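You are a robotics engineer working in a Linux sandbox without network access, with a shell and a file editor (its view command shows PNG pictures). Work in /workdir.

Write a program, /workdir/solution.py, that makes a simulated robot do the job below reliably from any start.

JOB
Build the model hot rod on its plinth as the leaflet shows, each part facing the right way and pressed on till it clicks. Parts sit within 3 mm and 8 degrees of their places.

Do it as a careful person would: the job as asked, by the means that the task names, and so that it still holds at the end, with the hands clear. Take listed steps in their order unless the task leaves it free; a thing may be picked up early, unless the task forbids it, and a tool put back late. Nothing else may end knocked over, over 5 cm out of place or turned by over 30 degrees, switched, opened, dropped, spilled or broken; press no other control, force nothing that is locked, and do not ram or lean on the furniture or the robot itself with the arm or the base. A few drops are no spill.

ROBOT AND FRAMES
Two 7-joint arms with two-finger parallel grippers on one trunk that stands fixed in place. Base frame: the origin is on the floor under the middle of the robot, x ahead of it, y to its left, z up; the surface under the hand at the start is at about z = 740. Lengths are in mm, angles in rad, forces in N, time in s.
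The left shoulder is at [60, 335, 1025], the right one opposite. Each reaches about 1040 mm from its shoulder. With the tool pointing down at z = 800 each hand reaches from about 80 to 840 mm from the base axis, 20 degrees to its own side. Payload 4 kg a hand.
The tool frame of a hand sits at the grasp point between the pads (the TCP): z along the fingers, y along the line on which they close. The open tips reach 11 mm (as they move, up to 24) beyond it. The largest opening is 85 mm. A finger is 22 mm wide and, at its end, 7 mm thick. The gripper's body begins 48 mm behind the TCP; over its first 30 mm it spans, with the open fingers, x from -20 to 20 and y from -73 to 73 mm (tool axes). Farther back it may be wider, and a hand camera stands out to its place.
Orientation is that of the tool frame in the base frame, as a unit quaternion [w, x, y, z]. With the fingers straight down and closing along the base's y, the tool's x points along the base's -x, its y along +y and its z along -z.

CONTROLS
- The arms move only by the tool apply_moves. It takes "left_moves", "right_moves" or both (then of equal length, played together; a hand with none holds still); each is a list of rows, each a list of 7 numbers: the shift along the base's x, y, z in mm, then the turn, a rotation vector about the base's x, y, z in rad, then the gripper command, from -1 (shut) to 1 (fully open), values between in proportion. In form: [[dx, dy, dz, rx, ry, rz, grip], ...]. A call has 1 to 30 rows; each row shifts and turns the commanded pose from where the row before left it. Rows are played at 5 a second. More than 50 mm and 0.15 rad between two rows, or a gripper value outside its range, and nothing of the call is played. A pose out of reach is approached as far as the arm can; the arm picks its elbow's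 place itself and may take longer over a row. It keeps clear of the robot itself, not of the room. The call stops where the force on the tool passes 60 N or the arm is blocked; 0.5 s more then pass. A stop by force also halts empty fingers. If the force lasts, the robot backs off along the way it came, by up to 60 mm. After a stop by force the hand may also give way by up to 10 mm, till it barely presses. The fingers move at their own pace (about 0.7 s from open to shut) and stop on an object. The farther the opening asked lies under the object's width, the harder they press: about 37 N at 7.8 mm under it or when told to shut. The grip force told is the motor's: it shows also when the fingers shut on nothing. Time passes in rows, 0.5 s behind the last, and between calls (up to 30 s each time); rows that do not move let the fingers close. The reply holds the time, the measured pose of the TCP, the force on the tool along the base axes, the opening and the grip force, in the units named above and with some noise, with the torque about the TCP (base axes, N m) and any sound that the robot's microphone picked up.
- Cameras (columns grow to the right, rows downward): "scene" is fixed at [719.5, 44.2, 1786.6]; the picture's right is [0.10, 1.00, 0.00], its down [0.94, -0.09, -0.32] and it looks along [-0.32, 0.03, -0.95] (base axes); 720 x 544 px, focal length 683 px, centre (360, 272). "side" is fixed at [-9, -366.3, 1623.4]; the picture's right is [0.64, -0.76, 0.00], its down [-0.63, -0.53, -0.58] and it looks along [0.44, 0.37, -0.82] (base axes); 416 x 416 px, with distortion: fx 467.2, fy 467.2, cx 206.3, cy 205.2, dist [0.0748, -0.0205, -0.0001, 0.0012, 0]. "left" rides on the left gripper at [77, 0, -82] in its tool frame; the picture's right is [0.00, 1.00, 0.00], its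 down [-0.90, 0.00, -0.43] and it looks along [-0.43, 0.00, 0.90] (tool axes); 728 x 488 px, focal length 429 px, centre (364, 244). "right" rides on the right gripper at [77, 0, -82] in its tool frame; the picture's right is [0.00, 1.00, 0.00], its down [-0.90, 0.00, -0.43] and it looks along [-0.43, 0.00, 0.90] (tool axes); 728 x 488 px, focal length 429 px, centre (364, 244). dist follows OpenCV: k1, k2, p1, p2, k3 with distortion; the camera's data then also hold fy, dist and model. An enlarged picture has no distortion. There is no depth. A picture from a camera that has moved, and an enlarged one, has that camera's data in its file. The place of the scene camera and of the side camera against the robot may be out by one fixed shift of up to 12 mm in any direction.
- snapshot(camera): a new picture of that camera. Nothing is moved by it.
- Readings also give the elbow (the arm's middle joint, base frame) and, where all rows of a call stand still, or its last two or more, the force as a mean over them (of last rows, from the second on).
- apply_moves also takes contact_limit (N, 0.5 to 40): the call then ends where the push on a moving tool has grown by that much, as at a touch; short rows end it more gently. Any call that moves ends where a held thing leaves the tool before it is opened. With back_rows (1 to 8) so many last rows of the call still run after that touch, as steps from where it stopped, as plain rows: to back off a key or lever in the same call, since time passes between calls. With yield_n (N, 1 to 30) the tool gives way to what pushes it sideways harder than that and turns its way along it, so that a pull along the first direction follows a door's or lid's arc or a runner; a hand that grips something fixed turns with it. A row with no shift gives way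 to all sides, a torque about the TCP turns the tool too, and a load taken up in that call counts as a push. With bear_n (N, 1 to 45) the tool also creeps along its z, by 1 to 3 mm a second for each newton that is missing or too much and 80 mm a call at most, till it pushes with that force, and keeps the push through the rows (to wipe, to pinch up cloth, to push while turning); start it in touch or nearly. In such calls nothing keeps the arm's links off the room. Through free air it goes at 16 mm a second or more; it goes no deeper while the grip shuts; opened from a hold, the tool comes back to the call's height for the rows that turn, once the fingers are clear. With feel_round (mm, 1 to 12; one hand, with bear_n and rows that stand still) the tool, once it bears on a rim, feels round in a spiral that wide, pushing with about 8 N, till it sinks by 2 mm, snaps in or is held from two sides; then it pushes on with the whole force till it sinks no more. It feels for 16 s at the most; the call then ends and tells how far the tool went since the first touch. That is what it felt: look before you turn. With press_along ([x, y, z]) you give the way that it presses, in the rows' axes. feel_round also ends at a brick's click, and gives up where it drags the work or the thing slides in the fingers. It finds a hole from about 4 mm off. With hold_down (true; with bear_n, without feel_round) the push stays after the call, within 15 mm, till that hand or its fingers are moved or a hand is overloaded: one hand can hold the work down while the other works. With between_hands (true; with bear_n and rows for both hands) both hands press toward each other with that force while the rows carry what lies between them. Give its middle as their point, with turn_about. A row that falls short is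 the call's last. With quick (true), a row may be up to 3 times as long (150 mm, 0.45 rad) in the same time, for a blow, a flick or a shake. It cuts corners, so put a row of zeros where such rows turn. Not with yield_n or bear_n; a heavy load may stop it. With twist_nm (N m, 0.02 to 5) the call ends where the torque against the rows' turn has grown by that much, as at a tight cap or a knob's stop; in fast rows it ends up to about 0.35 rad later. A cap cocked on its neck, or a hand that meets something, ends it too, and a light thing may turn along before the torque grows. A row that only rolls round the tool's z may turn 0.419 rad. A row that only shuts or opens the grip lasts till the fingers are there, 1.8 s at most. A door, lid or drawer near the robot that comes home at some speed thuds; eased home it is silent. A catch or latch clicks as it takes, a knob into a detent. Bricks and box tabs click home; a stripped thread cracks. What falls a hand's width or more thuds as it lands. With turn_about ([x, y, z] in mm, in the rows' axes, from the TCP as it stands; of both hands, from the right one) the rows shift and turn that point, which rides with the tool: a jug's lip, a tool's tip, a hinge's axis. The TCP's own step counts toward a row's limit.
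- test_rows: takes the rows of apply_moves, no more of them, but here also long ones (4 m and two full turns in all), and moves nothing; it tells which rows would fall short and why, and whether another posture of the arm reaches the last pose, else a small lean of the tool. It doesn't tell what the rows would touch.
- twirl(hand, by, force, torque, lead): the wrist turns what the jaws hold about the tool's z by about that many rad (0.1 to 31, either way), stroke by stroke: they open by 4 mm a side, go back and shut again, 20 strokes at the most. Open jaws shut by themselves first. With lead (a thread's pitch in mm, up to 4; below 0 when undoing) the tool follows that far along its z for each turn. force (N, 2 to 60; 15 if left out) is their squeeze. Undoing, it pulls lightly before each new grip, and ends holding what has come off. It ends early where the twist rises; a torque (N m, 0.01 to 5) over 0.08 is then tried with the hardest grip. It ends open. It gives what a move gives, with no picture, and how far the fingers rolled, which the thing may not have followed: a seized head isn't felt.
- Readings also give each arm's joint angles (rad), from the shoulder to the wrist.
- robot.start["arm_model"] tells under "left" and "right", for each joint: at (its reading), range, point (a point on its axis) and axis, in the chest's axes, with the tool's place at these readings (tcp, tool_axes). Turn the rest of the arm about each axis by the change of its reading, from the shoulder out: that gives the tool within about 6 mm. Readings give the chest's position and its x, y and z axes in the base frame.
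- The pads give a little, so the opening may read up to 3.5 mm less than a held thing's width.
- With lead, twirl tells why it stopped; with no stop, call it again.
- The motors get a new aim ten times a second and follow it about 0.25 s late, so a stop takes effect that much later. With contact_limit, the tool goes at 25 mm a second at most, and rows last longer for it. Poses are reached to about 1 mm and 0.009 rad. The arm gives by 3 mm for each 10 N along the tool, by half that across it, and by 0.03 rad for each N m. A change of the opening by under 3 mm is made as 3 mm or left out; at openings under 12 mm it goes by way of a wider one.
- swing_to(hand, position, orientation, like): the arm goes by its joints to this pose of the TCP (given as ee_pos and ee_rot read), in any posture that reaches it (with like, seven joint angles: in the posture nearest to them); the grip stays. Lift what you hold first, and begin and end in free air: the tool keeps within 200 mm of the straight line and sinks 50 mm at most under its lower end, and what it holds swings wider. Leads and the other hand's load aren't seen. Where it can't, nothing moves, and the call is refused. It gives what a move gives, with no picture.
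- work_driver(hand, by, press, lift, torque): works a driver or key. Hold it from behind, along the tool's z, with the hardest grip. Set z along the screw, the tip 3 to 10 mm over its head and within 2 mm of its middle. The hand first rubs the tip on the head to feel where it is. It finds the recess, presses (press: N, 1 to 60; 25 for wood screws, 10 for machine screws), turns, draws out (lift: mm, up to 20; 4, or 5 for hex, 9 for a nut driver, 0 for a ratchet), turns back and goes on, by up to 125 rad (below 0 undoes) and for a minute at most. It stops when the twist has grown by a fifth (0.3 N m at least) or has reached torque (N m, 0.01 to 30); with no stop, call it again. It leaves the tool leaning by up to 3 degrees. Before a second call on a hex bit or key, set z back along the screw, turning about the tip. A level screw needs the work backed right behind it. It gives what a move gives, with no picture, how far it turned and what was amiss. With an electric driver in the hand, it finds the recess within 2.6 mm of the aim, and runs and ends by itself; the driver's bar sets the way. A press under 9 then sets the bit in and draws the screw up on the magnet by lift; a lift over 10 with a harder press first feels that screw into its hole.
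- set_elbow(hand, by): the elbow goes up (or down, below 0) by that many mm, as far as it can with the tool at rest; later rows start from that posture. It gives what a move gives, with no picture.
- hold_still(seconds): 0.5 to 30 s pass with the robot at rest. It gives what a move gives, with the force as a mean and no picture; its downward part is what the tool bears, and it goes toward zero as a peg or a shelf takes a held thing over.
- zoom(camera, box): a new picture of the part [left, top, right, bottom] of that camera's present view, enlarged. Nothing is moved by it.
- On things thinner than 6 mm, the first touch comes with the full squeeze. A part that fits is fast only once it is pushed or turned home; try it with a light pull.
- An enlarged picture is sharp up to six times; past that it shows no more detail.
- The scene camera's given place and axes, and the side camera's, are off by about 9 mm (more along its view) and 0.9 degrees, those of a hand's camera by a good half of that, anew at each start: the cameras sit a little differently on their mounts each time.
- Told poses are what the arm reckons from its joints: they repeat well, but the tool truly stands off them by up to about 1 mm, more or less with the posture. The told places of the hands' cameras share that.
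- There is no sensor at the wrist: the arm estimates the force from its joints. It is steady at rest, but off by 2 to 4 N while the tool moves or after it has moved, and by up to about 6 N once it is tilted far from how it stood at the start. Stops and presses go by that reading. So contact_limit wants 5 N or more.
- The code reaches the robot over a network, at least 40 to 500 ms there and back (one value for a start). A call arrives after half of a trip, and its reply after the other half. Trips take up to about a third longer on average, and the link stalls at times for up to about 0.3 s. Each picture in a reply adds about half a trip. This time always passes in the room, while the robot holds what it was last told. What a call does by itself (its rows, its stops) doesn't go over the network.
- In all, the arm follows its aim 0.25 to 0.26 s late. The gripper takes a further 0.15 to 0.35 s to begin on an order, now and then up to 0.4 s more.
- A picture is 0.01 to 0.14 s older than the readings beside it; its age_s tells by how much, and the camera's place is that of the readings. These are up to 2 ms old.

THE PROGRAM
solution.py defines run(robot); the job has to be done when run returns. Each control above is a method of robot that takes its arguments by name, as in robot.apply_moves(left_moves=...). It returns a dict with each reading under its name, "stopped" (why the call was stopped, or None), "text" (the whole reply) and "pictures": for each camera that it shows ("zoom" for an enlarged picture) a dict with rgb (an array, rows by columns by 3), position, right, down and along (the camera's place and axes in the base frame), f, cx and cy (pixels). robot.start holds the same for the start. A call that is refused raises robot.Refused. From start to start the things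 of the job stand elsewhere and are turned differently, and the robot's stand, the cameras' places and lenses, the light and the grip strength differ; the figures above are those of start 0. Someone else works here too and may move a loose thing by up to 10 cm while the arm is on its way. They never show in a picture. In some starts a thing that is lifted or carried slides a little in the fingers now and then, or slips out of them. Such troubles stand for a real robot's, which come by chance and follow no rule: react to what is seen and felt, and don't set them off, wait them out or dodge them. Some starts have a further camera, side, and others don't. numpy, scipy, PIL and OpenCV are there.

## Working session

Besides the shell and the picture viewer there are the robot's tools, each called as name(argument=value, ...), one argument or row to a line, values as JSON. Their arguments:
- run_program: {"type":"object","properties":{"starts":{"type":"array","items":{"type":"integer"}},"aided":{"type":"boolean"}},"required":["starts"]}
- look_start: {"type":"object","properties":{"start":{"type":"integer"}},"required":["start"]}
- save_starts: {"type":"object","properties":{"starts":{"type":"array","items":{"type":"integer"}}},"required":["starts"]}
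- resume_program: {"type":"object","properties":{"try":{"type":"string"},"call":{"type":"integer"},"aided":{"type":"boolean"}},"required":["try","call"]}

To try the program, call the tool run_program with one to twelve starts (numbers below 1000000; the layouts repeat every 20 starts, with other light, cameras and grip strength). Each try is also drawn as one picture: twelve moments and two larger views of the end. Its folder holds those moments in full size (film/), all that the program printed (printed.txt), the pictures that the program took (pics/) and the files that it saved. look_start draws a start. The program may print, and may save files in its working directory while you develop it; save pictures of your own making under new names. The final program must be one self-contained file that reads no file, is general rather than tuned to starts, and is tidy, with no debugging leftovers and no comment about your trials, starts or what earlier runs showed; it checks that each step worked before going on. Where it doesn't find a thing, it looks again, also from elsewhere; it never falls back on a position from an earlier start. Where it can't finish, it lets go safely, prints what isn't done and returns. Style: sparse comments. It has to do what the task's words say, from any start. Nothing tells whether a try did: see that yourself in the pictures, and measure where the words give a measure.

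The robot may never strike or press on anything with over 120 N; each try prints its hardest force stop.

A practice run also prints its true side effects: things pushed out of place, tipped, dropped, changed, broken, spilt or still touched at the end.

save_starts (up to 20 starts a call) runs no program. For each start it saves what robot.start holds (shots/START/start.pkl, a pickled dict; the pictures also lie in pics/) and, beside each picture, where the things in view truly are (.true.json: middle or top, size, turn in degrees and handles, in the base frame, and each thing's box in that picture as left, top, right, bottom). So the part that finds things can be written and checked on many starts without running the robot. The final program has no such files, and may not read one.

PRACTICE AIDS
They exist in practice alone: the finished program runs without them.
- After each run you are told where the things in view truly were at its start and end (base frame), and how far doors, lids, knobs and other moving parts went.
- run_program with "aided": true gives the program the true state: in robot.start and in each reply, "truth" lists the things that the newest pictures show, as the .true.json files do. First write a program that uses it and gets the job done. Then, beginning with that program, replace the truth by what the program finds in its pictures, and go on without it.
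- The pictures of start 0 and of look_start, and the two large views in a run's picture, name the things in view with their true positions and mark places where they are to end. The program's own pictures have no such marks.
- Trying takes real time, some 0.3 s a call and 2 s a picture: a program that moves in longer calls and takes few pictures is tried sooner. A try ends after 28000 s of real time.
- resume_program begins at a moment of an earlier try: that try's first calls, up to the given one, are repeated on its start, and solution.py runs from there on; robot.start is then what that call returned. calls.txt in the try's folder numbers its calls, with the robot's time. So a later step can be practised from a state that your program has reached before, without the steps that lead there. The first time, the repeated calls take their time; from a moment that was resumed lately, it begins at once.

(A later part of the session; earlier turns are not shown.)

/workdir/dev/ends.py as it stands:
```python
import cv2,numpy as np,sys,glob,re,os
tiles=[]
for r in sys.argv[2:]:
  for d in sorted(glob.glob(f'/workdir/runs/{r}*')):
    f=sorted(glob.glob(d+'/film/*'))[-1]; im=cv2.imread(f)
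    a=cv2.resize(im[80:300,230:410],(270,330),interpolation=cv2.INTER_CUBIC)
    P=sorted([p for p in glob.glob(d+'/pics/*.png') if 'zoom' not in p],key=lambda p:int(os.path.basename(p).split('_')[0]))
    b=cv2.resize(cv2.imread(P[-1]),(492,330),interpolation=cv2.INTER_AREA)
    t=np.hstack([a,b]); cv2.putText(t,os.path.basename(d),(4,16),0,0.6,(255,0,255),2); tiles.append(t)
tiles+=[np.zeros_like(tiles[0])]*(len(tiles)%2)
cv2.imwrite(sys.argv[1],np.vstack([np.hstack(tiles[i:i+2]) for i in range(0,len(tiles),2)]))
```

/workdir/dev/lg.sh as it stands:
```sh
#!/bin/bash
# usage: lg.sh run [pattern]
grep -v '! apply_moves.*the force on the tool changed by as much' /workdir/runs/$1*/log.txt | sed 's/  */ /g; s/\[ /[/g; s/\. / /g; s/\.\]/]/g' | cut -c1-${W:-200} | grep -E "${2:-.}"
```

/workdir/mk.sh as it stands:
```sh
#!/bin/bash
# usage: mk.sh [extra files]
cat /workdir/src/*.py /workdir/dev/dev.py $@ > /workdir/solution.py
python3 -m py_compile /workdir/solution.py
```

View /workdir/runs/051_start443/film.png

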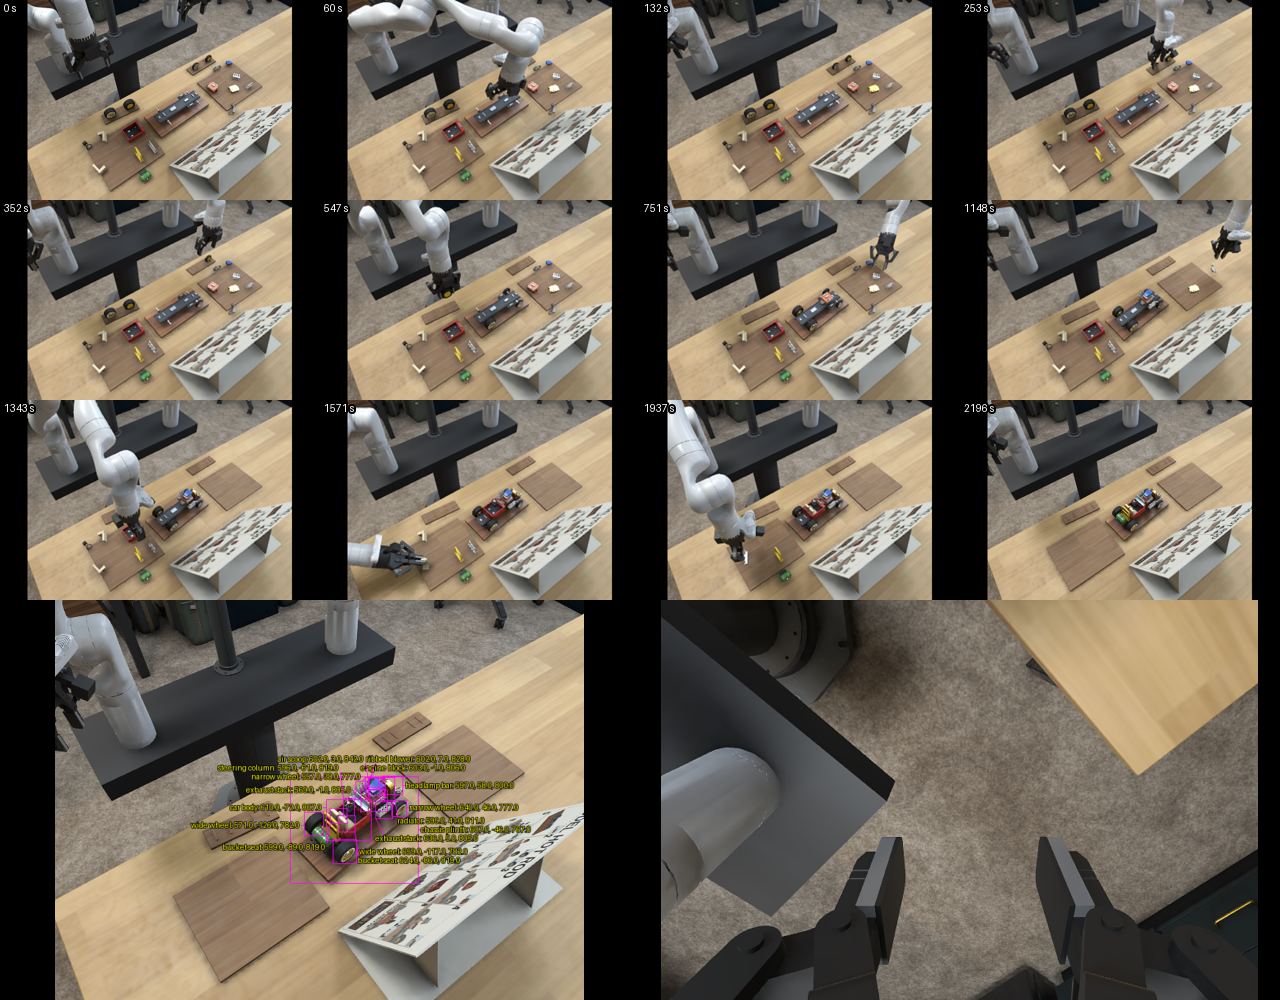

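```bash
cd /workdir && cat dev/dev.py | head -70; ./mk.sh
```

```text
import pickle as _pk, time as _time, os as _os
_REC=[]; _IMS=[]; _T0=_time.time(); _CELL=[None]; _N=[0]
def _fmt(x):
    if isinstance(x,np.ndarray) and x.shape==(4,4): return str(x[:3,3].round(1))+str(np.degrees(turn_vector(x[:3,:3])).round(0))
    if isinstance(x,np.ndarray): return str(x.round(2) if x.size and abs(x).max()<3 else x.round(1))
    if isinstance(x,(list,tuple)): return '('+' '.join(map(_fmt,x))+')'
    if isinstance(x,(float,np.floating)): return '%.2f'%x
    return str(x)
def note(*a,show=None):
    c=_CELL[0]; line=' '.join(map(_fmt,a))
    with open('log.txt','a') as f: f.write('%d t%.0f r%.0f v%d '%(_N[0],c.reading['time_s'] if c else 0,_time.time()-_T0,len(_REC))+line+'\n')
    if show is not None:
        with open('fits.pkl','ab') as f: _pk.dump((a[0],[v.number for v in show[0]],next((k.name for k in EASIEST_FIRST if k.shape is show[1]),'car'),show[2],line),f)
_look=Hand.look
def _rec_look(self,*a,**k):
    v=_look(self,*a,**k); R=v.told[:3,:3]; c=self.cell
    r=dict(tag='',hand=self.name,tool=v.tool,opening=self.opening,corr=self.correction.copy(),time=c.reading['time_s'],wood=self.wood,other=(self.other.T,self.other.opening),
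        held=(self.held.kind.name if self.held else None,self.hold),plinth=c.plinth,built=len(c.built),
        pic=dict(rgb=cv2.imencode('.jpg',v.rgb[...,::-1],[1,95])[1],position=v.told[:3,3],right=R[:,0],down=R[:,1],along=R[:,2],f=v.f,cx=v.middle[0]+.5,cy=v.middle[1]+.5))
    with open('views.pkl','ab') as f: _pk.dump(r,f)
    v.number=len(_REC); _REC.append(0)
    return v
Hand.look=_rec_look
class _Counting:
    def __init__(s,r,start=None): s._r=r; s.start=start or r.start; s.Refused=r.Refused
    def __getattr__(s,n):
        f=getattr(s._r,n)
        def g(**k):
            _N[0]+=1
            r=f(**k)
            if r.get('stopped') or r.get('heard'): note('   !',n,str(r.get('stopped'))[:150],r.get('heard') or '')
            return r
        return g
def _state(c):
    st={k:v for k,v in c.robot.start.items() if k!='pictures'}
    st['pictures']={h:dict(c.robot.start['pictures'][h],rgb=np.zeros_like(c.robot.start['pictures'][h]['rgb'])) for h in HANDS}
    return dict(start=st,n=_N[0],plinth=c.plinth,stand=c.stand,mats=c.mats,boards=[(s is MAT,T) for s,T in c.boards],built=len(c.built),
        parts=[(EASIEST_FIRST.index(p.kind),p.T,p.last_seen,p.sure) for p in c.parts],
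        hands={n:(h.correction,h.wood,h.command,c.parts.index(h.held) if h.held else None,h.hold,getattr(h,'width',0)) for n,h in c.hands.items()},reading={k:v for k,v in c.reading.items() if k!='pictures'})
def checkpoint(c,name):
    _pk.dump(_state(c),open(f'state_{name}.pkl','wb')); note('== checkpoint',name)
def restore(robot,path):
    S=_pk.load(open(path,'rb')); now=robot.start
    c=Cell(_Counting(robot,S['start'])); c.reading=now or S['reading']; _N[0]=S['n']; _CELL[0]=c
    c.plinth,c.stand,c.mats=S['plinth'],S['stand'],S['mats']; c.boards=[(MAT if m else RACK,T) for m,T in S['boards']]
    c.built+=[(k.shape,T) for k,T in LEAFLET[:S['built']-1]]; c.car=Assembly(c.built); c.parts=[]; c.clicks=S['built']-1
    for k,T,seen,sure in S['parts']:
        p=Part(EASIEST_FIRST[k]); p.T,p.last_seen,p.sure=T,seen,sure; c.parts.append(p)
    for n,(corr,wood,cmd,held,hold,w) in S['hands'].items():
        h=c.hands[n]; h.correction,h.wood,h.command,h.hold,h.width=corr,wood,cmd,hold,w; h.held=None if held is None else c.parts[held]
    return c
def fresh(robot):
    c=_CELL[0]=Cell(_Counting(robot)); return c

_travel=Hand.travel
def _tr(self,goal):
    if self.held:
        q=self.q; P=[]
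        for g in self.route(goal): P.append(self.arm.forward(np.linspace(q,g,9))[0][:,:3,3]); q=g
        P=np.vstack(P); note('carry',len(P)//9,(P.min(0)-self.cell.plinth[:3,3]).round(),(P.max(0)-self.cell.plinth[:3,3]).round())
    _travel(self,goal)
Hand.travel=_tr
```

run_program(
  starts=[443,483,503,445,446,447],
)

```text
start 443: the program ran to its end; ended at 2333 s after 1382 calls; force stops 0; side effects: none; picture: runs/055_start443/film.png
truly, at the start (base frame, mm): chassis plinth middle [599.0, -43.0, 767.0], turned -88.0 degrees; narrow wheel middle [446.0, 280.0, 768.0], turned -88.0 degrees; narrow wheel middle [449.0, 190.0, 768.0], turned -88.0 degrees; wide wheel middle [460.0, -202.0, 773.0], turned -95.0 degrees; wide wheel middle [451.0, -292.0, 773.0], turned -95.0 degrees; engine block middle [598.0, 165.0, 766.0], turned -172.0 degrees; ribbed blower middle [514.0, 282.0, 754.0], turned -89.0 degrees; air scoop middle [524.0, 351.0, 757.0], turned 162.0 degrees; radiator middle [660.0, 250.0, 754.0], turned 59.0 degrees; headlamp bar middle [736.0, 160.0, 750.0], turned -15.0 degrees; exhaust stack middle [610.0, 319.0, 755.0], turned -144.0 degrees; exhaust stack middle [693.0, 315.0, 765.0], turned -90.0 degrees; car body middle [580.0, -255.0, 766.0], turned -90.0 degrees; bucket seat middle [630.0, -434.0, 759.0], turned -77.0 degrees; bucket seat middle [526.0, -370.0, 756.0], turned 64.0 degrees; steering column middle [519.0, -434.0, 755.0], turned -165.0 degrees
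truly, at the end (base frame, mm): chassis plinth middle [613.0, -45.0, 767.0], turned -89.0 degrees; narrow wheel middle [570.0, 42.0, 777.0], turned -89.0 degrees; narrow wheel middle [655.0, 43.0, 777.0], turned -89.0 degrees; wide wheel middle [570.0, -122.0, 782.0], turned -89.0 degrees; wide wheel middle [658.0, -121.0, 782.0], turned -89.0 degrees; engine block middle [613.0, 0.0, 806.0], turned -89.0 degrees; ribbed blower middle [613.0, 8.0, 828.0], turned -89.0 degrees; air scoop middle [613.0, 4.0, 842.0], turned -89.0 degrees; radiator middle [612.0, 42.0, 811.0], turned -89.0 degrees; headlamp bar middle [612.0, 59.0, 800.0], turned -89.0 degrees; exhaust stack middle [579.0, 2.0, 805.0], turned 91.0 degrees; exhaust stack middle [647.0, 3.0, 805.0], turned -90.0 degrees; car body middle [614.0, -71.0, 807.0], turned -89.0 degrees; bucket seat middle [627.0, -87.0, 819.0], turned -89.0 degrees; bucket seat middle [601.0, -87.0, 819.0], turned -89.0 degrees; steering column middle [601.0, -59.0, 819.0], turned -89.0 degrees
Trying the radiator again, because the radiator is not in the grip.
Trying the radiator again, because the radiator is not where it was.
Trying the tank again, because the fingers have no room to put the tank on.
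Trying the roll bar again, because the right hand did not get through: stopped in row 3 (right hand): the force on the tool changed by as much as was asked; the commanded pose now lies on the row's line, as far along as the tool got.
The hot rod is built.

start 483: the program ran to its end; ended at 2324 s after 1306 calls; force stops 0; side effects: none; picture: runs/055_start483/film.png
truly, at the start (base frame, mm): chassis plinth middle [599.0, -43.0, 767.0], turned -88.0 degrees; narrow wheel middle [446.0, 280.0, 768.0], turned -88.0 degrees; narrow wheel middle [449.0, 190.0, 768.0], turned -88.0 degrees; wide wheel middle [460.0, -202.0, 773.0], turned -95.0 degrees; wide wheel middle [451.0, -292.0, 773.0], turned -95.0 degrees; engine block middle [598.0, 165.0, 766.0], turned -172.0 degrees; ribbed blower middle [514.0, 282.0, 754.0], turned -89.0 degrees; air scoop middle [524.0, 351.0, 757.0], turned 162.0 degrees; radiator middle [660.0, 250.0, 754.0], turned 59.0 degrees; headlamp bar middle [736.0, 160.0, 750.0], turned -15.0 degrees; exhaust stack middle [610.0, 319.0, 755.0], turned -144.0 degrees; exhaust stack middle [693.0, 315.0, 765.0], turned -90.0 degrees; car body middle [580.0, -255.0, 766.0], turned -90.0 degrees; bucket seat middle [630.0, -434.0, 759.0], turned -77.0 degrees; bucket seat middle [526.0, -370.0, 756.0], turned 64.0 degrees; steering column middle [519.0, -434.0, 755.0], turned -165.0 degrees
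truly, at the end (base frame, mm): chassis plinth middle [599.0, -44.0, 767.0], turned -88.0 degrees; narrow wheel middle [638.0, 45.0, 777.0], turned 92.0 degrees; narrow wheel middle [554.0, 43.0, 777.0], turned 92.0 degrees; wide wheel middle [557.0, -121.0, 782.0], turned -88.0 degrees; wide wheel middle [645.0, -118.0, 782.0], turned -88.0 degrees; engine block middle [598.0, 1.0, 806.0], turned -88.0 degrees; ribbed blower middle [598.0, 9.0, 828.0], turned -88.0 degrees; air scoop middle [598.0, 5.0, 842.0], turned -89.0 degrees; radiator middle [596.0, 43.0, 811.0], turned -88.0 degrees; headlamp bar middle [596.0, 60.0, 800.0], turned -88.0 degrees; exhaust stack middle [564.0, 3.0, 805.0], turned 92.0 degrees; exhaust stack middle [631.0, 5.0, 805.0], turned -88.0 degrees; car body middle [600.0, -70.0, 807.0], turned -88.0 degrees; bucket seat middle [588.0, -86.0, 819.0], turned -88.0 degrees; bucket seat middle [613.0, -85.0, 819.0], turned -88.0 degrees; steering column middle [587.0, -58.0, 819.0], turned -88.0 degrees
Trying the exhaust again, because the left arm was stopped: stopped (left hand): the held thing left the tool; the commanded pose is now the measured one.
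Trying the roll bar again, because the right hand did not get through: stopped in row 3 (right hand): the force on the tool changed by as much as was asked; the commanded pose now lies on the row's line, as far along as the tool got.
The hot rod is built.

start 503: the program ran to its end; ended at 2541 s after 1317 calls; force stops 0; side effects: none; picture: runs/055_start503/film.png
truly, at the start (base frame, mm): chassis plinth middle [599.0, -43.0, 767.0], turned -88.0 degrees; narrow wheel middle [446.0, 280.0, 768.0], turned -88.0 degrees; narrow wheel middle [449.0, 190.0, 768.0], turned -88.0 degrees; wide wheel middle [460.0, -202.0, 773.0], turned -95.0 degrees; wide wheel middle [451.0, -292.0, 773.0], turned -95.0 degrees; engine block middle [598.0, 165.0, 766.0], turned -172.0 degrees; ribbed blower middle [514.0, 282.0, 754.0], turned -89.0 degrees; air scoop middle [524.0, 351.0, 757.0], turned 162.0 degrees; radiator middle [660.0, 250.0, 754.0], turned 59.0 degrees; headlamp bar middle [736.0, 160.0, 750.0], turned -15.0 degrees; exhaust stack middle [610.0, 319.0, 755.0], turned -144.0 degrees; exhaust stack middle [693.0, 315.0, 765.0], turned -90.0 degrees; car body middle [580.0, -255.0, 766.0], turned -90.0 degrees; bucket seat middle [630.0, -434.0, 759.0], turned -77.0 degrees; bucket seat middle [526.0, -370.0, 756.0], turned 64.0 degrees; steering column middle [519.0, -434.0, 755.0], turned -165.0 degrees
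truly, at the end (base frame, mm): chassis plinth middle [601.0, -41.0, 767.0], turned -88.0 degrees; narrow wheel middle [556.0, 45.0, 777.0], turned -88.0 degrees; narrow wheel middle [641.0, 48.0, 777.0], turned -88.0 degrees; wide wheel middle [559.0, -119.0, 782.0], turned -88.0 degrees; wide wheel middle [647.0, -116.0, 782.0], turned -88.0 degrees; engine block middle [600.0, 3.0, 806.0], turned -88.0 degrees; ribbed blower middle [599.0, 11.0, 828.0], turned -88.0 degrees; air scoop middle [599.0, 8.0, 842.0], turned -87.0 degrees; radiator middle [598.0, 46.0, 811.0], turned -88.0 degrees; headlamp bar middle [598.0, 63.0, 800.0], turned -88.0 degrees; exhaust stack middle [566.0, 6.0, 805.0], turned 92.0 degrees; exhaust stack middle [633.0, 8.0, 805.0], turned -89.0 degrees; car body middle [602.0, -67.0, 807.0], turned -88.0 degrees; bucket seat middle [589.0, -84.0, 819.0], turned -88.0 degrees; bucket seat middle [615.0, -83.0, 819.0], turned -88.0 degrees; steering column middle [589.0, -55.0, 819.0], turned -88.0 degrees
Trying the headlamp bar again, because the left arm was stopped: stopped (left hand): the held thing left the tool; the commanded pose is now the measured one.
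Trying the steering column again, because the right hand did not get through: stopped in row 3 (right hand): the force on the tool changed by as much as was asked; the commanded pose now lies on the row's line, as far along as the tool got.
The hot rod is built.

start 445: the program ran to its end; ended at 2628 s after 1383 calls; force stops 0; side effects: none; picture: runs/055_start445/film.png
truly, at the start (base frame, mm): chassis plinth middle [495.0, 122.0, 767.0], turned -2.0 degrees; narrow wheel middle [355.0, 401.0, 768.0], turned -96.0 degrees; narrow wheel middle [345.0, 312.0, 768.0], turned -96.0 degrees; wide wheel middle [358.0, -178.0, 773.0], turned -97.0 degrees; wide wheel middle [347.0, -267.0, 773.0], turned -97.0 degrees; engine block middle [542.0, 259.0, 766.0], turned 46.0 degrees; ribbed blower middle [645.0, 353.0, 750.0], turned 75.0 degrees; air scoop middle [575.0, 478.0, 754.0], turned 71.0 degrees; radiator middle [605.0, 251.0, 754.0], turned 1.0 degrees; headlamp bar middle [455.0, 378.0, 754.0], turned 39.0 degrees; exhaust stack middle [519.0, 423.0, 755.0], turned -159.0 degrees; exhaust stack middle [587.0, 406.0, 765.0], turned -91.0 degrees; car body middle [451.0, -126.0, 766.0], turned 145.0 degrees; bucket seat middle [553.0, -313.0, 759.0], turned 12.0 degrees; bucket seat middle [579.0, -360.0, 755.0], turned -57.0 degrees; steering column middle [517.0, -257.0, 758.0], turned 36.0 degrees
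truly, at the end (base frame, mm): chassis plinth middle [493.0, 121.0, 767.0], turned -2.0 degrees; narrow wheel middle [404.0, 82.0, 777.0], turned -2.0 degrees; narrow wheel middle [407.0, 166.0, 777.0], turned -2.0 degrees; wide wheel middle [568.0, 75.0, 782.0], turned -2.0 degrees; wide wheel middle [571.0, 163.0, 782.0], turned -2.0 degrees; engine block middle [449.0, 122.0, 806.0], turned -2.0 degrees; ribbed blower middle [441.0, 123.0, 828.0], turned -2.0 degrees; air scoop middle [444.0, 123.0, 842.0], turned -2.0 degrees; radiator middle [406.0, 124.0, 811.0], turned -1.0 degrees; headlamp bar middle [389.0, 124.0, 800.0], turned -2.0 degrees; exhaust stack middle [444.0, 89.0, 805.0], turned 178.0 degrees; exhaust stack middle [446.0, 156.0, 805.0], turned -1.0 degrees; car body middle [519.0, 120.0, 807.0], turned -2.0 degrees; bucket seat middle [535.0, 107.0, 819.0], turned -2.0 degrees; bucket seat middle [536.0, 132.0, 819.0], turned -1.0 degrees; steering column middle [507.0, 108.0, 819.0], turned -2.0 degrees
Trying the exhaust again, because the exhaust is not in the grip.
Trying the exhaust again, because the exhaust is not where it was.
The hot rod is built.

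start 446: the program ran to its end; ended at 2287 s after 1403 calls; force stops 0; side effects: none; picture: runs/055_start446/film.png
truly, at the start (base frame, mm): chassis plinth middle [364.0, 14.0, 767.0], turned -42.0 degrees; narrow wheel middle [246.0, 312.0, 768.0], turned -74.0 degrees; narrow wheel middle [272.0, 225.0, 768.0], turned -74.0 degrees; wide wheel middle [266.0, -248.0, 773.0], turned -83.0 degrees; wide wheel middle [277.0, -337.0, 773.0], turned -83.0 degrees; engine block middle [367.0, 240.0, 766.0], turned -92.0 degrees; ribbed blower middle [375.0, 303.0, 758.0], turned -130.0 degrees; air scoop middle [341.0, 435.0, 757.0], turned 12.0 degrees; radiator middle [441.0, 204.0, 754.0], turned -96.0 degrees; headlamp bar middle [506.0, 232.0, 754.0], turned -158.0 degrees; exhaust stack middle [489.0, 379.0, 755.0], turned -180.0 degrees; exhaust stack middle [306.0, 263.0, 747.0], turned -64.0 degrees; car body middle [380.0, -205.0, 766.0], turned -90.0 degrees; bucket seat middle [486.0, -371.0, 759.0], turned -106.0 degrees; bucket seat middle [428.0, -347.0, 759.0], turned -78.0 degrees; steering column middle [355.0, -342.0, 758.0], turned -169.0 degrees
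truly, at the end (base frame, mm): chassis plinth middle [364.0, 15.0, 767.0], turned -43.0 degrees; narrow wheel middle [270.0, 43.0, 777.0], turned -43.0 degrees; narrow wheel middle [327.0, 105.0, 777.0], turned -43.0 degrees; wide wheel middle [390.0, -69.0, 782.0], turned -43.0 degrees; wide wheel middle [449.0, -4.0, 782.0], turned -43.0 degrees; engine block middle [331.0, 45.0, 806.0], turned -43.0 degrees; ribbed blower middle [325.0, 51.0, 828.0], turned -42.0 degrees; air scoop middle [327.0, 48.0, 842.0], turned -42.0 degrees; radiator middle [299.0, 74.0, 811.0], turned -42.0 degrees; headlamp bar middle [287.0, 85.0, 800.0], turned -42.0 degrees; exhaust stack middle [305.0, 22.0, 805.0], turned 137.0 degrees; exhaust stack middle [351.0, 72.0, 805.0], turned -42.0 degrees; car body middle [383.0, -3.0, 807.0], turned -43.0 degrees; bucket seat middle [403.0, -4.0, 819.0], turned -42.0 degrees; bucket seat middle [386.0, -23.0, 819.0], turned -42.0 degrees; steering column middle [365.0, -4.0, 819.0], turned -42.0 degrees
Trying the air scoop again, because the left arm was stopped: stopped (left hand): the held thing left the tool; the commanded pose is now the measured one.
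Trying the steering column again, because the steering column is not where it was.
The hot rod is built.

start 447: the program ran to its end; ended at 2188 s after 1271 calls; force stops 0; side effects: none; picture: runs/055_start447/film.png
truly, at the start (base frame, mm): chassis plinth middle [569.0, -77.0, 767.0], turned -180.0 degrees; narrow wheel middle [448.0, 235.0, 768.0], turned -90.0 degrees; narrow wheel middle [448.0, 145.0, 768.0], turned -90.0 degrees; wide wheel middle [449.0, -212.0, 773.0], turned -84.0 degrees; wide wheel middle [458.0, -301.0, 773.0], turned -84.0 degrees; engine block middle [531.0, 220.0, 766.0], turned 87.0 degrees; ribbed blower middle [667.0, 211.0, 758.0], turned -123.0 degrees; air scoop middle [512.0, 360.0, 752.0], turned -8.0 degrees; radiator middle [537.0, 292.0, 754.0], turned -177.0 degrees; headlamp bar middle [737.0, 157.0, 746.0], turned 0.0 degrees; exhaust stack middle [622.0, 315.0, 765.0], turned 90.0 degrees; exhaust stack middle [667.0, 323.0, 755.0], turned -173.0 degrees; car body middle [554.0, -230.0, 766.0], turned -10.0 degrees; bucket seat middle [532.0, -378.0, 759.0], turned -2.0 degrees; bucket seat middle [518.0, -430.0, 757.0], turned 96.0 degrees; steering column middle [571.0, -434.0, 758.0], turned 79.0 degrees
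truly, at the end (base frame, mm): chassis plinth middle [570.0, -78.0, 767.0], turned -180.0 degrees; narrow wheel middle [658.0, -120.0, 777.0], turned 0.0 degrees; narrow wheel middle [658.0, -36.0, 777.0], turned 0.0 degrees; wide wheel middle [494.0, -34.0, 782.0], turned -180.0 degrees; wide wheel middle [494.0, -122.0, 782.0], turned -180.0 degrees; engine block middle [615.0, -78.0, 806.0], turned 180.0 degrees; ribbed blower middle [623.0, -78.0, 828.0], turned 180.0 degrees; air scoop middle [619.0, -78.0, 842.0], turned 179.0 degrees; radiator middle [657.0, -78.0, 811.0], turned 180.0 degrees; headlamp bar middle [674.0, -78.0, 800.0], turned -180.0 degrees; exhaust stack middle [618.0, -111.0, 805.0], turned -180.0 degrees; exhaust stack middle [618.0, -44.0, 805.0], turned 0.0 degrees; car body middle [544.0, -78.0, 807.0], turned -180.0 degrees; bucket seat middle [528.0, -65.0, 819.0], turned 180.0 degrees; bucket seat middle [528.0, -90.0, 819.0], turned 180.0 degrees; steering column middle [557.0, -65.0, 819.0], turned -180.0 degrees
The hot rod is built.
```

```bash
cd /workdir && cp final_051.py solution.py; python3 dev/ends.py /tmp/ends.png 055_start; for r in 443 483 503; do echo "== $r"; W=170 dev/lg.sh 055_start$r 'TROUBLE|MISSED|force|blocked|pop' | cut -c1-170; done
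```

```text
== 443
0 t0 r1038 v124 TROUBLE the radiator is not in the grip 
0 t0 r1047 v126 TROUBLE the radiator is not where it was 
0 t0 r1595 v205 TROUBLE the fingers have no room to put the tank on 
0 t0 r1706 v222 TROUBLE the right hand did not get through: stopped in row 3 (right hand): the force on the tool changed by as much as was asked; the commanded pose now l
== 483
0 t0 r725 v75 TROUBLE the left arm was stopped: stopped (left hand): the held thing left the tool; the commanded pose is now the measured one 
0 t0 r1697 v207 TROUBLE the right hand did not get through: stopped in row 3 (right hand): the force on the tool changed by as much as was asked; the commanded pose now l
== 503
0 t0 r951 v107 TROUBLE the left arm was stopped: stopped (left hand): the held thing left the tool; the commanded pose is now the measured one 
0 t0 r1263 v149 TROUBLE the right hand did not get through: stopped in row 3 (right hand): the force on the tool changed by as much as was asked; the commanded pose now l
```

View /tmp/ends.png

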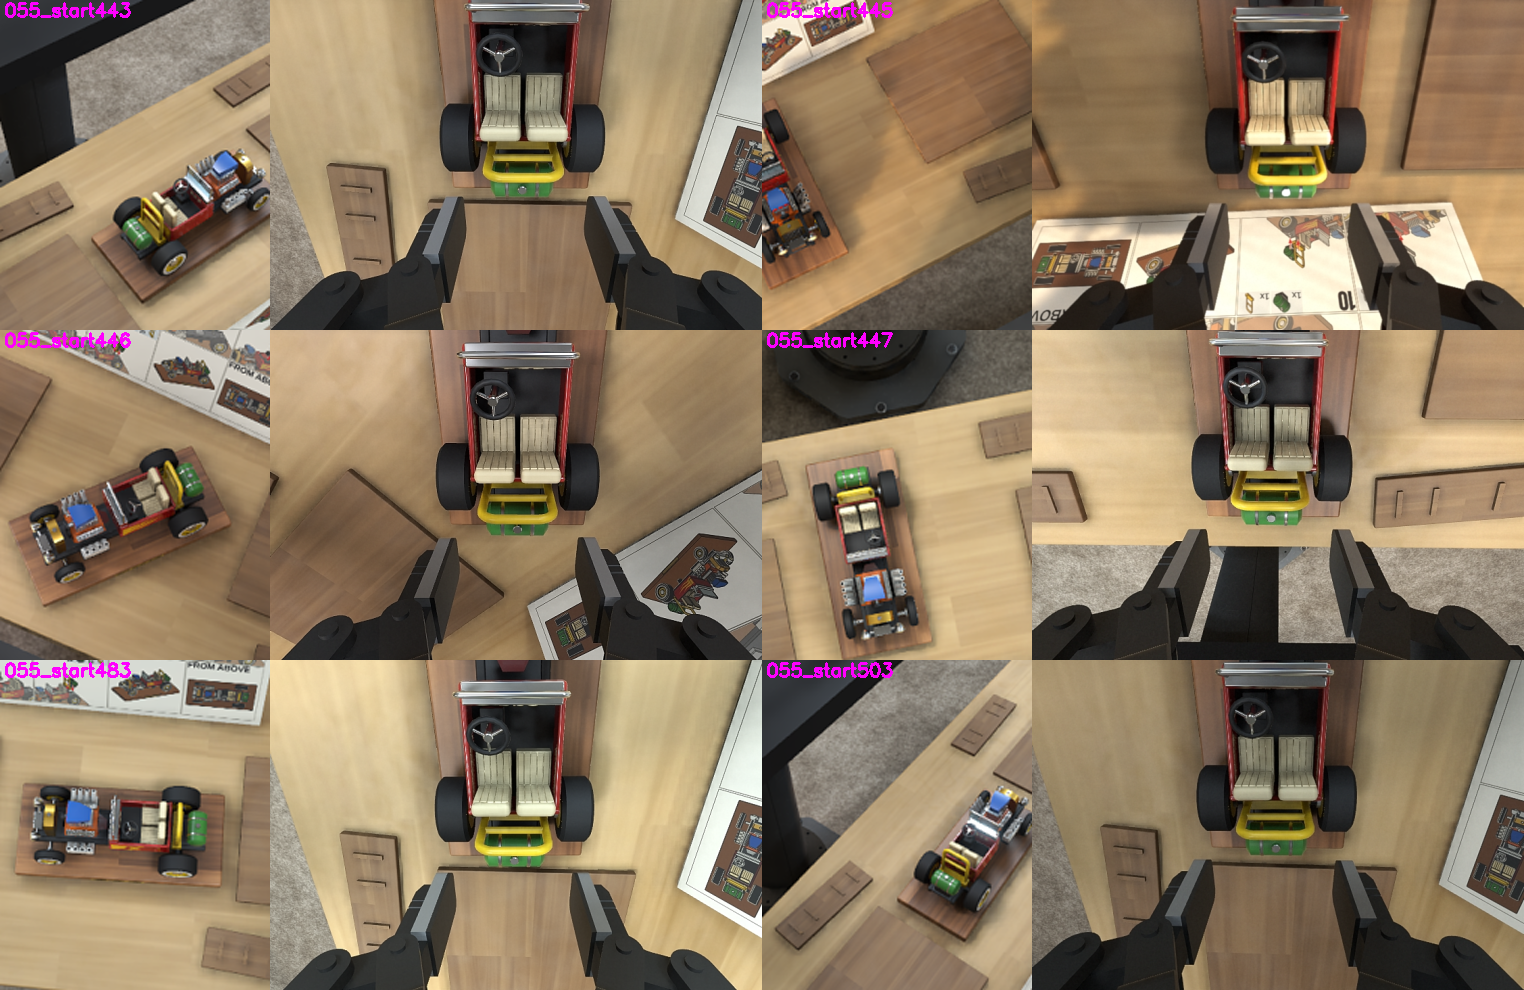

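```bash
cd /workdir && for r in 443 483 503; do echo "== $r"; W=170 dev/lg.sh 055_start$r | grep -B9 -A7 'did not get through' | cut -d' ' -f4- | cut -c1-150; done
```

```text
== 443
v218 sits tank True 0.88 [0 0.2 -0.3][0 -0 0]
v218 MOUNTED tank True True [612.4 -44.6]
v218 plan roll bar right 5.05 up [0 -0 1] tilt 0.09 w 44.93 room 12.00 None
v220 examine roll bar 1.08 (2.20 0.01) (484 484 483 426 426)
v220 plan roll bar right 4.97 up [0 -0 1] tilt 0.19 w 44.93 room 12.00 None
v220 grip 45.10 44.93 43.20 [0.7 -2.1 0.2]
v220 carry 2 [1 -244 163] [67 -75 233]
v221 hold [0.25 0.89 0.89 0.89 0.91] 1 [-1.25 0.19 -0.63] [-0.02 -0.38 -0.03]
v222 car 0.57 (0.57) [0.37 0.42 -0.09] [0.06 0.01 0 ]
v222 TROUBLE the right hand did not get through: stopped in row 3 (right hand): the force on the tool changed by as much as was asked; the commanded p
v222 carry 2 [-20 -262 157] [10 -74 227]
v223 hold [0.21 0.31 0.32 0.95 0.95] 3 [-0.23 0.22 -0.21] [-0.3 0.2 -12 ]
v223 carry 1 [10 -262 158] [11 -262 158]
v224 hold [0.78 0.92 0.92 0.92 0.92] 1 [-0.02 0.29 -0.02] [-0.04 0.01 -0.07]
v224 fed 2.14 [0.21 -0.7 2.14] [0.4 -1.2 3.6]
v224 plan roll bar right 4.70 up [0 0 1] tilt 0.00 w 44.93 room 12.00 None
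v226 examine roll bar 1.03 (0.42 0.00) (462 462 461 409 408)
== 483
v203 sits tank True 0.86 [-0.1 0.2 -0.3][0 0 -0]
v203 MOUNTED tank True True [598.1 -42.7]
v203 plan roll bar right 5.03 up [-0 0 1] tilt 0.17 w 44.93 room 12.00 None
v205 examine roll bar 1.01 (1.61 0.01) (465 463 463 463 463)
v205 plan roll bar right 4.93 up [0 -0 1] tilt 0.08 w 44.93 room 12.00 None
v205 grip 45.20 44.93 34.30 [0.2 -1.7 4.7]
v205 carry 2 [2 -246 162] [83 -75 232]
v206 hold [0.51 0.88 0.88 0.88 0.89] 1 [-0.18 -2.12 -0.01] [0.16 -0.23 -0.13]
v207 car 0.55 (0.55) [0.87 -0.65 -0.18] [0.05 0.05 -0.02]
v207 TROUBLE the right hand did not get through: stopped in row 3 (right hand): the force on the tool changed by as much as was asked; the commanded p
v207 carry 2 [-18 -266 157] [12 -75 227]
v208 hold [0.3 0.32 0.29 0.91 0.94] 3 [-0.52 0.44 -0.28] [-0.1 -0.1 -9.1]
v208 carry 1 [11 -265 157] [12 -265 157]
v209 hold [0.72 0.89 0.89 0.89 0.91] 1 [-0.25 -0.15 -0.14] [0.01 -0.02 -0.05]
v209 fed 2.24 [0.14 -0.19 2.24] [-3.7 -0.9 8.4]
v209 plan roll bar right 4.60 up [0 0 1] tilt 0.00 w 44.93 room 12.00 None
v211 examine roll bar 0.98 (0.49 0.00) (448 447 447 396 396)
== 503
v145 hold [0.35 0.63 0.72 0.71 0.64] 2 [-0.9 -0.63 -0.64] [-0.09 0.25 -0.12]
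v145 fed 3.49 [0 -0.9 3.5] [-3.2 0.5 6.7]
v145 plan steering column right 27.88 up [0 0 1] tilt 0.00 w 22.72 room 12.00 None
v147 examine steering column 0.77 (2.05 0.16) (218 218 217 217 203)
v147 plan steering column right 27.70 up [-0 0 1] tilt 0.08 w 22.72 room 12.00 None
v147 grip 22.80 22.72 35.00 [-1.4 0.8 2.4]
v147 carry 3 [-19 -323 144] [-1 -18 212]
v148 hold [0.36 0.44 0.44 0.56 0.59] 3 [-1.91 -0.7 -0.38] [0.1 -2.8 -0.35]
v149 car 0.55 (0.55) [-0.08 0.37 -0.12] [-0.03 0.05 -0.03]
v149 TROUBLE the right hand did not get through: stopped in row 3 (right hand): the force on the tool changed by as much as was asked; the commanded p
v149 carry 3 [-23 -324 148] [6 -19 212]
v150 hold [0.43 0.55 0.56 0.58 0.9 ] 4 [2 -3.8 -2.1] [8 0.6 22.1]
v150 carry 1 [-23 -226 146] [-23 -224 147]
v151 hold [0.83 0.83 0.84 0.85 0.86] 0 [0 0 0] [0 0 0]
v151 fed 3.31 [0.9 -0.1 3.3] [-2.9 0.5 5.1]
v151 plan steering column right 27.52 up [0 0 1] tilt 0.00 w 22.72 room 12.00 None
v153 examine steering column 0.81 (0.80 0.04) (232 231 230 213 212)
```

```bash
cd /workdir && cat src/k_work.py
```

```text
# ---------------------------------------------------------------- handling the parts

def examine(cell, hand, part):
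    """Looks at the part from two places over the coming grasp."""
    hover, views = hand.T, []
    for side in (1, -1):
        hand.move(hand.above([hover @ pose((-15, 40 * side, 0))])[0])
        views.append(hand.look(part.centre, part.kind.shape.radius + 14))
    if not recognise(cell, views, part):
        raise Trouble(f'the {part.kind.name} is not where it was')


def rides_peg(cell, part, place):
    """Whether a loose part has its socket over the peg or axle of this place."""
    out = (inverse(cell.plinth @ place) @ part.T)[2, 3]
    return out < part.kind.depth - 1 and part.kind.same(part.T, cell.plinth @ place @ pose(out * Z), 4, 0.2)


def take(cell, hand, builder, part, place, aside):
    """Picks the part up for the builder to put on; gives the way to let it go on the table, or None if it can go on."""
    hand.other.park()
    builder.other.park()
    part.routes, looked, confirmed = Routes(cell, builder, part, place), None, 0
    for _ in range(5):
        tool, width, release = plan_pick(cell, hand, part, aside or builder is not hand)
        if looked is not None and np.less(gap(looked, tool), (25, 0.3)).all():
            break
        hand.travel(hand.access(tool[None], along_tool(tool))[0][0])
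        if confirmed == 2:
            break
        hand.command, looked, before = 85, tool, part.T
        examine(cell, hand, part)
        confirmed = confirmed + 1 if part.kind.same(before, part.T, 4, 0.15) else 0
    else:
        raise Trouble(f'the pictures of the {part.kind.name} disagree')
    near = shifted(tool, 0.7 * along_tool(tool))
    part.fumbles.append(tool)
    hand.command = min(max(width + SPARE, 15), 85)
    hand.glide(hand.above([shifted(tool, along_tool(tool))])[0])
    hand.glide(near, touch=10)
    hand.move(near)
    hand.glide(tool, touch=8)
    hold = inverse(hand.T) @ part.T
    hand.set_opening(0)
    note('grip', hand.opening, width, cell.reading[hand.name + '_grip_force'], hand.force)
    part.sure = False
    if not max(width - 5.5, 1.5) < hand.opening < width + 3:
        hand.set_opening(min(max(width, hand.opening) + SPARE, 85))
        raise Trouble(f'the {part.kind.name} is not in the grip')
    on_peg = rides_peg(cell, part, place)
    part.last_seen, part.T, builder.effort = part.centre, None, builder.effort + 1
    hand.held, hand.hold, hand.width, hand.trust = part, hold, width, 0.0
    part.presses, part.fumbles = 0, []
    hand.glide(shifted(hand.T, 25 * Z))
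    if on_peg and not refit_car(cell, [hand.look().behind(hand.load)], least=0.33):
        hand.move(tool, step=5.0, contact_limit=10)
        let_go(hand, tool @ hold, spare=SNUG)
        part.tugs += 1
        raise Trouble(f'the car comes up with the {part.kind.name}')
    hand.glide(hand.above([hand.T])[0])
    return release


def check_hold(cell, hand):
    """Finds how the part sits in the fingers now, and gives the view that shows it."""
    kind, T = hand.held.kind, hand.T @ hand.hold
    if hand.is_empty:
        raise Trouble(f'the {kind.name} has slipped out')
    if abs(hand.opening - hand.width) > 7:
        raise Unclear(f'the {kind.name} has tumbled in the grip')
    view = hand.look(apply(T, kind.shape.centre), kind.shape.radius + 10)
    views = [view.behind([(cell.car, cell.plinth)])]
    ray = np.r_[unit(apply(T, kind.shape.centre) - view.eye), 0, 0, 0]
    axes, depth = hand.T[:3, :3], 30 * np.outer(ray, ray)
    found = [T] + [fit(views, kind.shape, T, reaches, stiffness, starts=starts) for reaches, stiffness, starts in (
        ((3, 1.5, 0.8, 0.6), springs((1.5, 3, 1.5), 0.025, axes) + depth, 60),
        ((5, 2, 1, 0.6), springs(2.5, 0.04) + depth, 60),
        ((5, 2, 1, 0.6), springs(2.5, 0.2) + depth, 60),
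        ((10, 5, 2, 1, 0.6), springs((12, 4, 12), 0.5, axes), 90))]
    qualities = np.array([judge(views, kind.shape, guess)[1] for guess in found])
    moves = np.array([min(gap(guess, T)[0], 4) for guess in found])
    best = (qualities - (0, 0.025, 0.03, 0.07, 0.13) - 0.15 * np.clip(hand.trust - 0.45, 0, 0.3) * moves).argmax()
    note('hold', qualities, best, (found[best][:3, 3] - T[:3, 3]) @ hand.T[:3, :3],
         np.degrees(turn_vector(found[best][:3, :3] @ T[:3, :3].T)) @ hand.T[:3, :3], show=(views, kind.shape, found[best]))
    if qualities[best] < 0.33:
        raise Unclear(f'the {kind.name} is not to be made out in the grip')
    hand.hold, hand.trust = inverse(hand.T) @ right_way_round(views, kind, found[best], T), qualities[best]
    return view


def let_go(hand, T, width=0.0, spare=SPARE - 1):
    """Opens the fingers, clear of a thing of that width, and leaves the part at T."""
    part = hand.held
    hand.set_opening(max(hand.opening, hand.width, width) + spare)
    hand.held, part.T, part.last_seen = None, T, apply(T, part.kind.shape.centre)
    hand.withdraw()


def choose_spot(cell, hand, release):
    """A spot for the held part, to lie in the way given if its hold allows that, or at last just as it hangs."""
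    part, grasps, grip = hand.held, hand.held.kind.grasps, inverse(hand.hold)
    costs = np.array([floor_cost((T @ grip)[None], hand.width - 1, -0.8)[0] + cost + part.routes.to_go[rest]
                      - 8 * (k == release) for k, (rest, T, cost) in enumerate(grasps.releases)])
    hanging = resting(part.kind.shape, DOWN @ hand.hold[:3, :3])
    hanging[2, 3] += max(tip_reach(hand.width) + 2 - (hanging @ grip)[2, 3], 0)
    ways = [grasps.releases[k][:2] for k in np.argsort(costs)[:np.isfinite(costs).sum()]]
    for rest, T in ways + [(np.argmax([T[2, :3] @ hanging[2, :3] for T in grasps.rests]), hanging)]:
        if spot := find_spot(cell, hand, part, grip, hand.width, rest, T):
            return rest, T, *spot
    raise NoWay(f'no place for the {part.kind.name}')


def put_down(cell, hand, release=None):
    part = hand.held
    for _ in range(3):
        rest, T, spot, posture = choose_spot(cell, hand, release)
        planned = spot @ T @ inverse(hand.hold)
        hand.travel(posture)
        part.sure = False
        with suppress(Unclear):
            check_hold(cell, hand)
            part.sure = True
        tool = spot @ T @ inverse(hand.hold)
        if np.less(gap(tool, planned), (2, 0.06)).all():
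            break
    hand.move(shifted(tool, (6 if part.sure else 30) * Z), contact_limit=10)
    part.sure &= hand.feed(shifted(tool, -2 * Z), -Z, hand.force, 3) < 6
    let_go(hand, spot @ part.kind.grasps.rests[rest], release_width(part, inverse(hand.hold), hand.width, rest, T))
    part.rests.append(rest)


def drag_free(cell, hand, part):
    """Draws a part that is hemmed in toward more room, under the shut fingers' tips."""
    spots, others = apply(part.T, part.kind.shape.spots), cell.things(part)
    walls = [(shape, inverse(T)) for shape, T in others if T[2, 3] + shape.radius > spots[:, 2].min()
             and (shape not in (MAT, RACK) or spots[:, 2].min() < TABLE + BOARD / 2)]
    home = cell.mats[hand.name][:3, 3]

    def room(way):
        swept = np.vstack([spots[::5] + share * way + 3 * Z for share in (0.3, 0.65, 1)])
        apart = np.min([shape.distance(apply(back, swept)) for shape, back in walls], 0)
        astray = np.linalg.norm(part.centre + way - home)
        return np.where(apart < 0, 10 * apart, np.minimum(apart, 30)).mean() - 0.03 * astray

    way = max((turn(a * Z) @ X * 30 for a in np.arange(16) * np.pi / 8), key=room)
    top = spots[(spots[:, 2] - 0.7 * np.linalg.norm((spots - part.centre)[:, :2], axis=1)).argmax()]
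    options = [(8 * lean ** 2, T) for T, lean in fingertip_poses(cell, top, (0.25, 0.5))]
    hand.other.park()
    tool, postures = plan_press(hand, options, -Z, others)
    note('drag', part.kind.name, way)
    hand.set_opening(0)
    hand.travel(postures[0])
    hand.move(shifted(tool, 15 * Z), contact_limit=10)
    hand.feed(shifted(tool, -4 * Z), -Z, hand.force, 5)
    hand.shift(way, step=3.0, contact_limit=15)
    part.T, part.sure = shifted(part.T, 0.8 * (hand.T[:3, 3] - tool[:3, 3]) * (1, 1, 0)), False
    hand.withdraw()
    look_closely(cell, hand, part)
```

```bash
cd /workdir && ls dev; cat src/b_parts.py | sed -n 60,115p; grep -n "ENTRY\b" src/*.py | head -4; grep -n "def above" -A22 src/f_hand.py; grep -n "def access" -A32 src/f_hand.py
```

```text
ba.py
bias.py
bias2.py
cal005.pkl
carfit.py
carry1.py
carry2.py
chassis.pkl
chassis2.pkl
corr0.pkl
dev.py
dry.py
dry2.py
dry3.py
ed.py
ends.py
final.py
from.sh
hd.py
hd2.py
init0.pkl
lab.pkl
lg.sh
lib.py
models.py
ortho.py
p2.py
p4.py
p5.py
p6.py
pfit.py
raw.py
rec.py
retune.py
routes.py
scene0.pkl
scene1.pkl
scene2.pkl
scene4.pkl
scene6.pkl
scene7.pkl
seg.sh
sf.py
sheet.py
sum.sh
survey_head.py
t1.py
t2.py
t3.py
t4.py
tune.py
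x1.py
x2.py
x3.py
x4.py
x5.py
x6.py
x7.py
x8.py
xh.py
xr.py
    return [('white', box(16.9, 5.9, (0, top)))] + pipes, [socket(9.3, 2.8)] + mouths


def body_model():
    front, dash, back, rear, inner, outer, floor, dash_top = -37.6, -26.0, 35.0, 38.0, 25.6, 28.6, 8.5, 30.4
    wall, seat = box((dash, back), (inner, outer), (floor, 28.2)), peg(14, 25 / 2, floor, 5, 4)
    pieces = [('red', piece) for piece in (
        box((front, rear), outer, (0, floor)), box((front, dash), outer, (floor, dash_top)),
        box((back, rear), outer, (floor, 32.2)), wall, wall * [1, -1, 1])]
    pieces += [('steel', piece) for piece in (
        seat, seat * [1, -1, 1], peg(-17, -25 / 2, floor, 3, 3), peg(-32, 0, dash_top, 2, 12))]
    return pieces, [socket(14.3, 8.3), ('black', panel((dash, back), inner, (floor, floor)))]


def seat_model():
    width, front, back, rear, cushion, edge = 10.8, -12.5, 9.6, 17.2, 10.0, 2.2
    ball = np.vstack([circle(edge * np.sin(a) * X, X, edge * np.cos(a), 12)
                      for a in np.radians([-90, -60, -30, 0, 30, 60, 90])])
    rest = (box((back + edge, rear - edge), width - edge, (7, 43.5 - edge))[:, None] + ball).reshape(-1, 3)
    seams = [(None, panel((front + 1, back - 1), (y, y + 4), (cushion, cushion))) for y in (-6, 2)]
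    return [('cream', piece) for piece in (
        box((front, 11.7), width, (0, cushion)), box((11, rear), width, (0, 6.8)), rest,
        box((back - 0.9, back), 9.8, (cushion, 40.8)))], [socket(5.3, 4.3)] + seams


def column_model():
    top, hub = 10.4, np.array([4.7, 0, 36.7])
    ring = circle(hub, turn(0.44 * Y) @ Z, 10.0, 16)
    rim = tube(np.vstack([ring[-1:], ring, ring[:2]]), 1.4, 12)[1:-1]
    return [('black', box(7.2, 6.8, (0, top))), ('steel', rod((0, 0, top), hub, 1.7, 10))] + [
        ('black', piece) for piece in rim], [socket(3.3, 3.3)]


def windscreen_model():
    foot, width, height, corner = 7.4, 24.3, 31.85, 1.5
    side = np.array([(0, width, foot), (0, width, height - corner), (0, width - corner, height)])
    rim = tube(np.vstack([side, side[::-1] * [1, -1, 1]]), 1.3)
    pane = 'glass', box(1 / 2, width - 1, (foot, height - 1))
    return [('steel', piece) for piece in (box(5.4, 25.7, (0, foot)), *rim)] + [pane], [socket(2.5, 12.3)]


def roll_bar_model():
    foot, width, height, bend, rung = 8.5, 20.1, 62.0, 8.6, 35.9
    side = np.array([(0, width, foot)] + [(0, width - bend * (1 - np.cos(a)), height - bend * (1 - np.sin(a)))
                                          for a in np.radians([0, 30, 60, 90])])
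    hoop = tube(np.vstack([side, side[::-1] * [1, -1, 1]]), 2.5)
    return [('yellow', piece) for piece in (
        box(5.9, 23.9, (0, foot)), rod((0, -width, rung), (0, width, rung), 2.2, 12), *hoop)], [socket(2.8, 10.3)]


def tank_model():
    axis, radius = 19.5, 12.0
    drum = mirrored(lathe((0, 0, axis), Y, [(18.1, radius), (20.2, 7.9), (21.2, 3.0)], 24))
    bands = [(None, circle((0, side * y, axis), Y, radius + 1 / 20, 24)) for side in (1, -1) for y in (8.9, 11.1)]
    return [('black', box(9.7, 12.8, (0, 9.9))), ('green', drum),
            ('steel', rod((0, 0, axis + radius), (0, 0, 34.6), 3.0))], [socket(4.3, 6.3)] + bands
src/j_plan.py:5:ENTRY = 9.0  # mm from its peg's tip at which a part is lined up
src/j_plan.py:38:        ways = (part.kind.depth + ENTRY) * (cell.plinth @ place)[:3, 2] + np.arange(0, 260, 10)[:, None] * Z
src/l_mount.py:24:        high, low, strain = hand.access(seat[None], (kind.depth + ENTRY) * (cell.plinth @ place)[:3, 2])
src/l_mount.py:64:    for out in (ENTRY, 5, 2):
118:    def above(self, tools):
119-        """The tool poses, each raised into free air."""
120-        local, raised, lifts = self.own_spheres, np.array(tools), np.arange(0, 260, 10)
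121-        centres = local[:, :3] @ raised[:, :3, :3].transpose(0, 2, 1) + raised[:, None, :3, 3]
122-        free = (self.cell.room(centres + lifts[:, None, None, None] * Z) - local[:, 3]).min(2) > 12
123-        raised[:, 2, 3] += lifts[np.where(free.any(0), free.argmax(0), -1)]
124-        return raised
125-
126-    def access(self, tools, backs, other_q=None):
127-        """For tool poses among the things: postures in free air and down there, and their strain."""
128-        low, strain = self.postures(tools, low=True, other_q=other_q)
129-        entries = np.array(tools)
130-        entries[:, :3, 3] += backs
131-        high, reached = self.arm.solve(self.above(entries), low)
132-        reached &= (self.arm.margin(high) > 0.08) & (self.clearance(high, other_q=other_q) > 6)
133-        strain = np.maximum(strain, self.strain(high))
134-        return high, low, np.where(reached & (abs(high - low).max(1) < 1), strain, np.inf)
135-
136-    def is_clear(self, a, b, room):
137-        """Whether the swing between two postures keeps its distance, less so near its ends."""
138-        q = np.linspace(a, b, int(abs(b - a).max() / 0.05) + 3)
139-        found = self.clearance(q)
140-        tool = self.spheres(q)[0][:, :2].mean(1)
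126:    def access(self, tools, backs, other_q=None):
127-        """For tool poses among the things: postures in free air and down there, and their strain."""
128-        low, strain = self.postures(tools, low=True, other_q=other_q)
129-        entries = np.array(tools)
130-        entries[:, :3, 3] += backs
131-        high, reached = self.arm.solve(self.above(entries), low)
132-        reached &= (self.arm.margin(high) > 0.08) & (self.clearance(high, other_q=other_q) > 6)
133-        strain = np.maximum(strain, self.strain(high))
134-        return high, low, np.where(reached & (abs(high - low).max(1) < 1), strain, np.inf)
135-
136-    def is_clear(self, a, b, room):
137-        """Whether the swing between two postures keeps its distance, less so near its ends."""
138-        q = np.linspace(a, b, int(abs(b - a).max() / 0.05) + 3)
139-        found = self.clearance(q)
140-        tool = self.spheres(q)[0][:, :2].mean(1)
141-        allowed = [found[k] - 3 + 0.15 * np.linalg.norm(tool - tool[k], axis=1) for k in (0, -1)]
142-        return bool((found >= np.minimum(room, np.minimum(*allowed))).all())
143-
144-    def detours(self, ends):
145-        """Postures to pass through: the ends drawn back in several ways, and others at random."""
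146-        ways = np.array([(0, 0, 30), (-30, 0, 70), (-80, 0, 150), (0, 120, 30), (-120, 100, 220), (-60, 260, 120)])
147-        goals = np.array([shifted(T, way * (1, self.side, 1)) for T in self.arm.forward(ends)[0] for way in ways])
148-        drawn, reached = self.arm.solve(goals, np.repeat(ends, len(ways), 0))
149-        scatter = np.random.default_rng(0).normal(size=(50, 7)) * np.linspace(0.3, 1, 50)[:, None]
150-        others = ends.mean(0) + scatter * [0.6, 0.5, 0.6, 0.5, 1, 1, 0.5]
151-        return np.vstack([drawn[reached], np.clip(others, self.arm.lower + 0.2, self.arm.limits - 0.2)])
152-
153-    def over_table(self, q):
154-        """Postures with the hand turned as in these, but low over the middle of the table."""
155-        goals, middle = self.arm.forward(q)[0], self.cell.plinth[:3, 3]
156-        goals[:, :3, 3] = np.clip(goals[:, :3, 3], middle + (-10, -450, 100), middle + (40, 450, 100))
157-        goals = self.above(goals)
158-        goals[:, 2, 3] += 22
```

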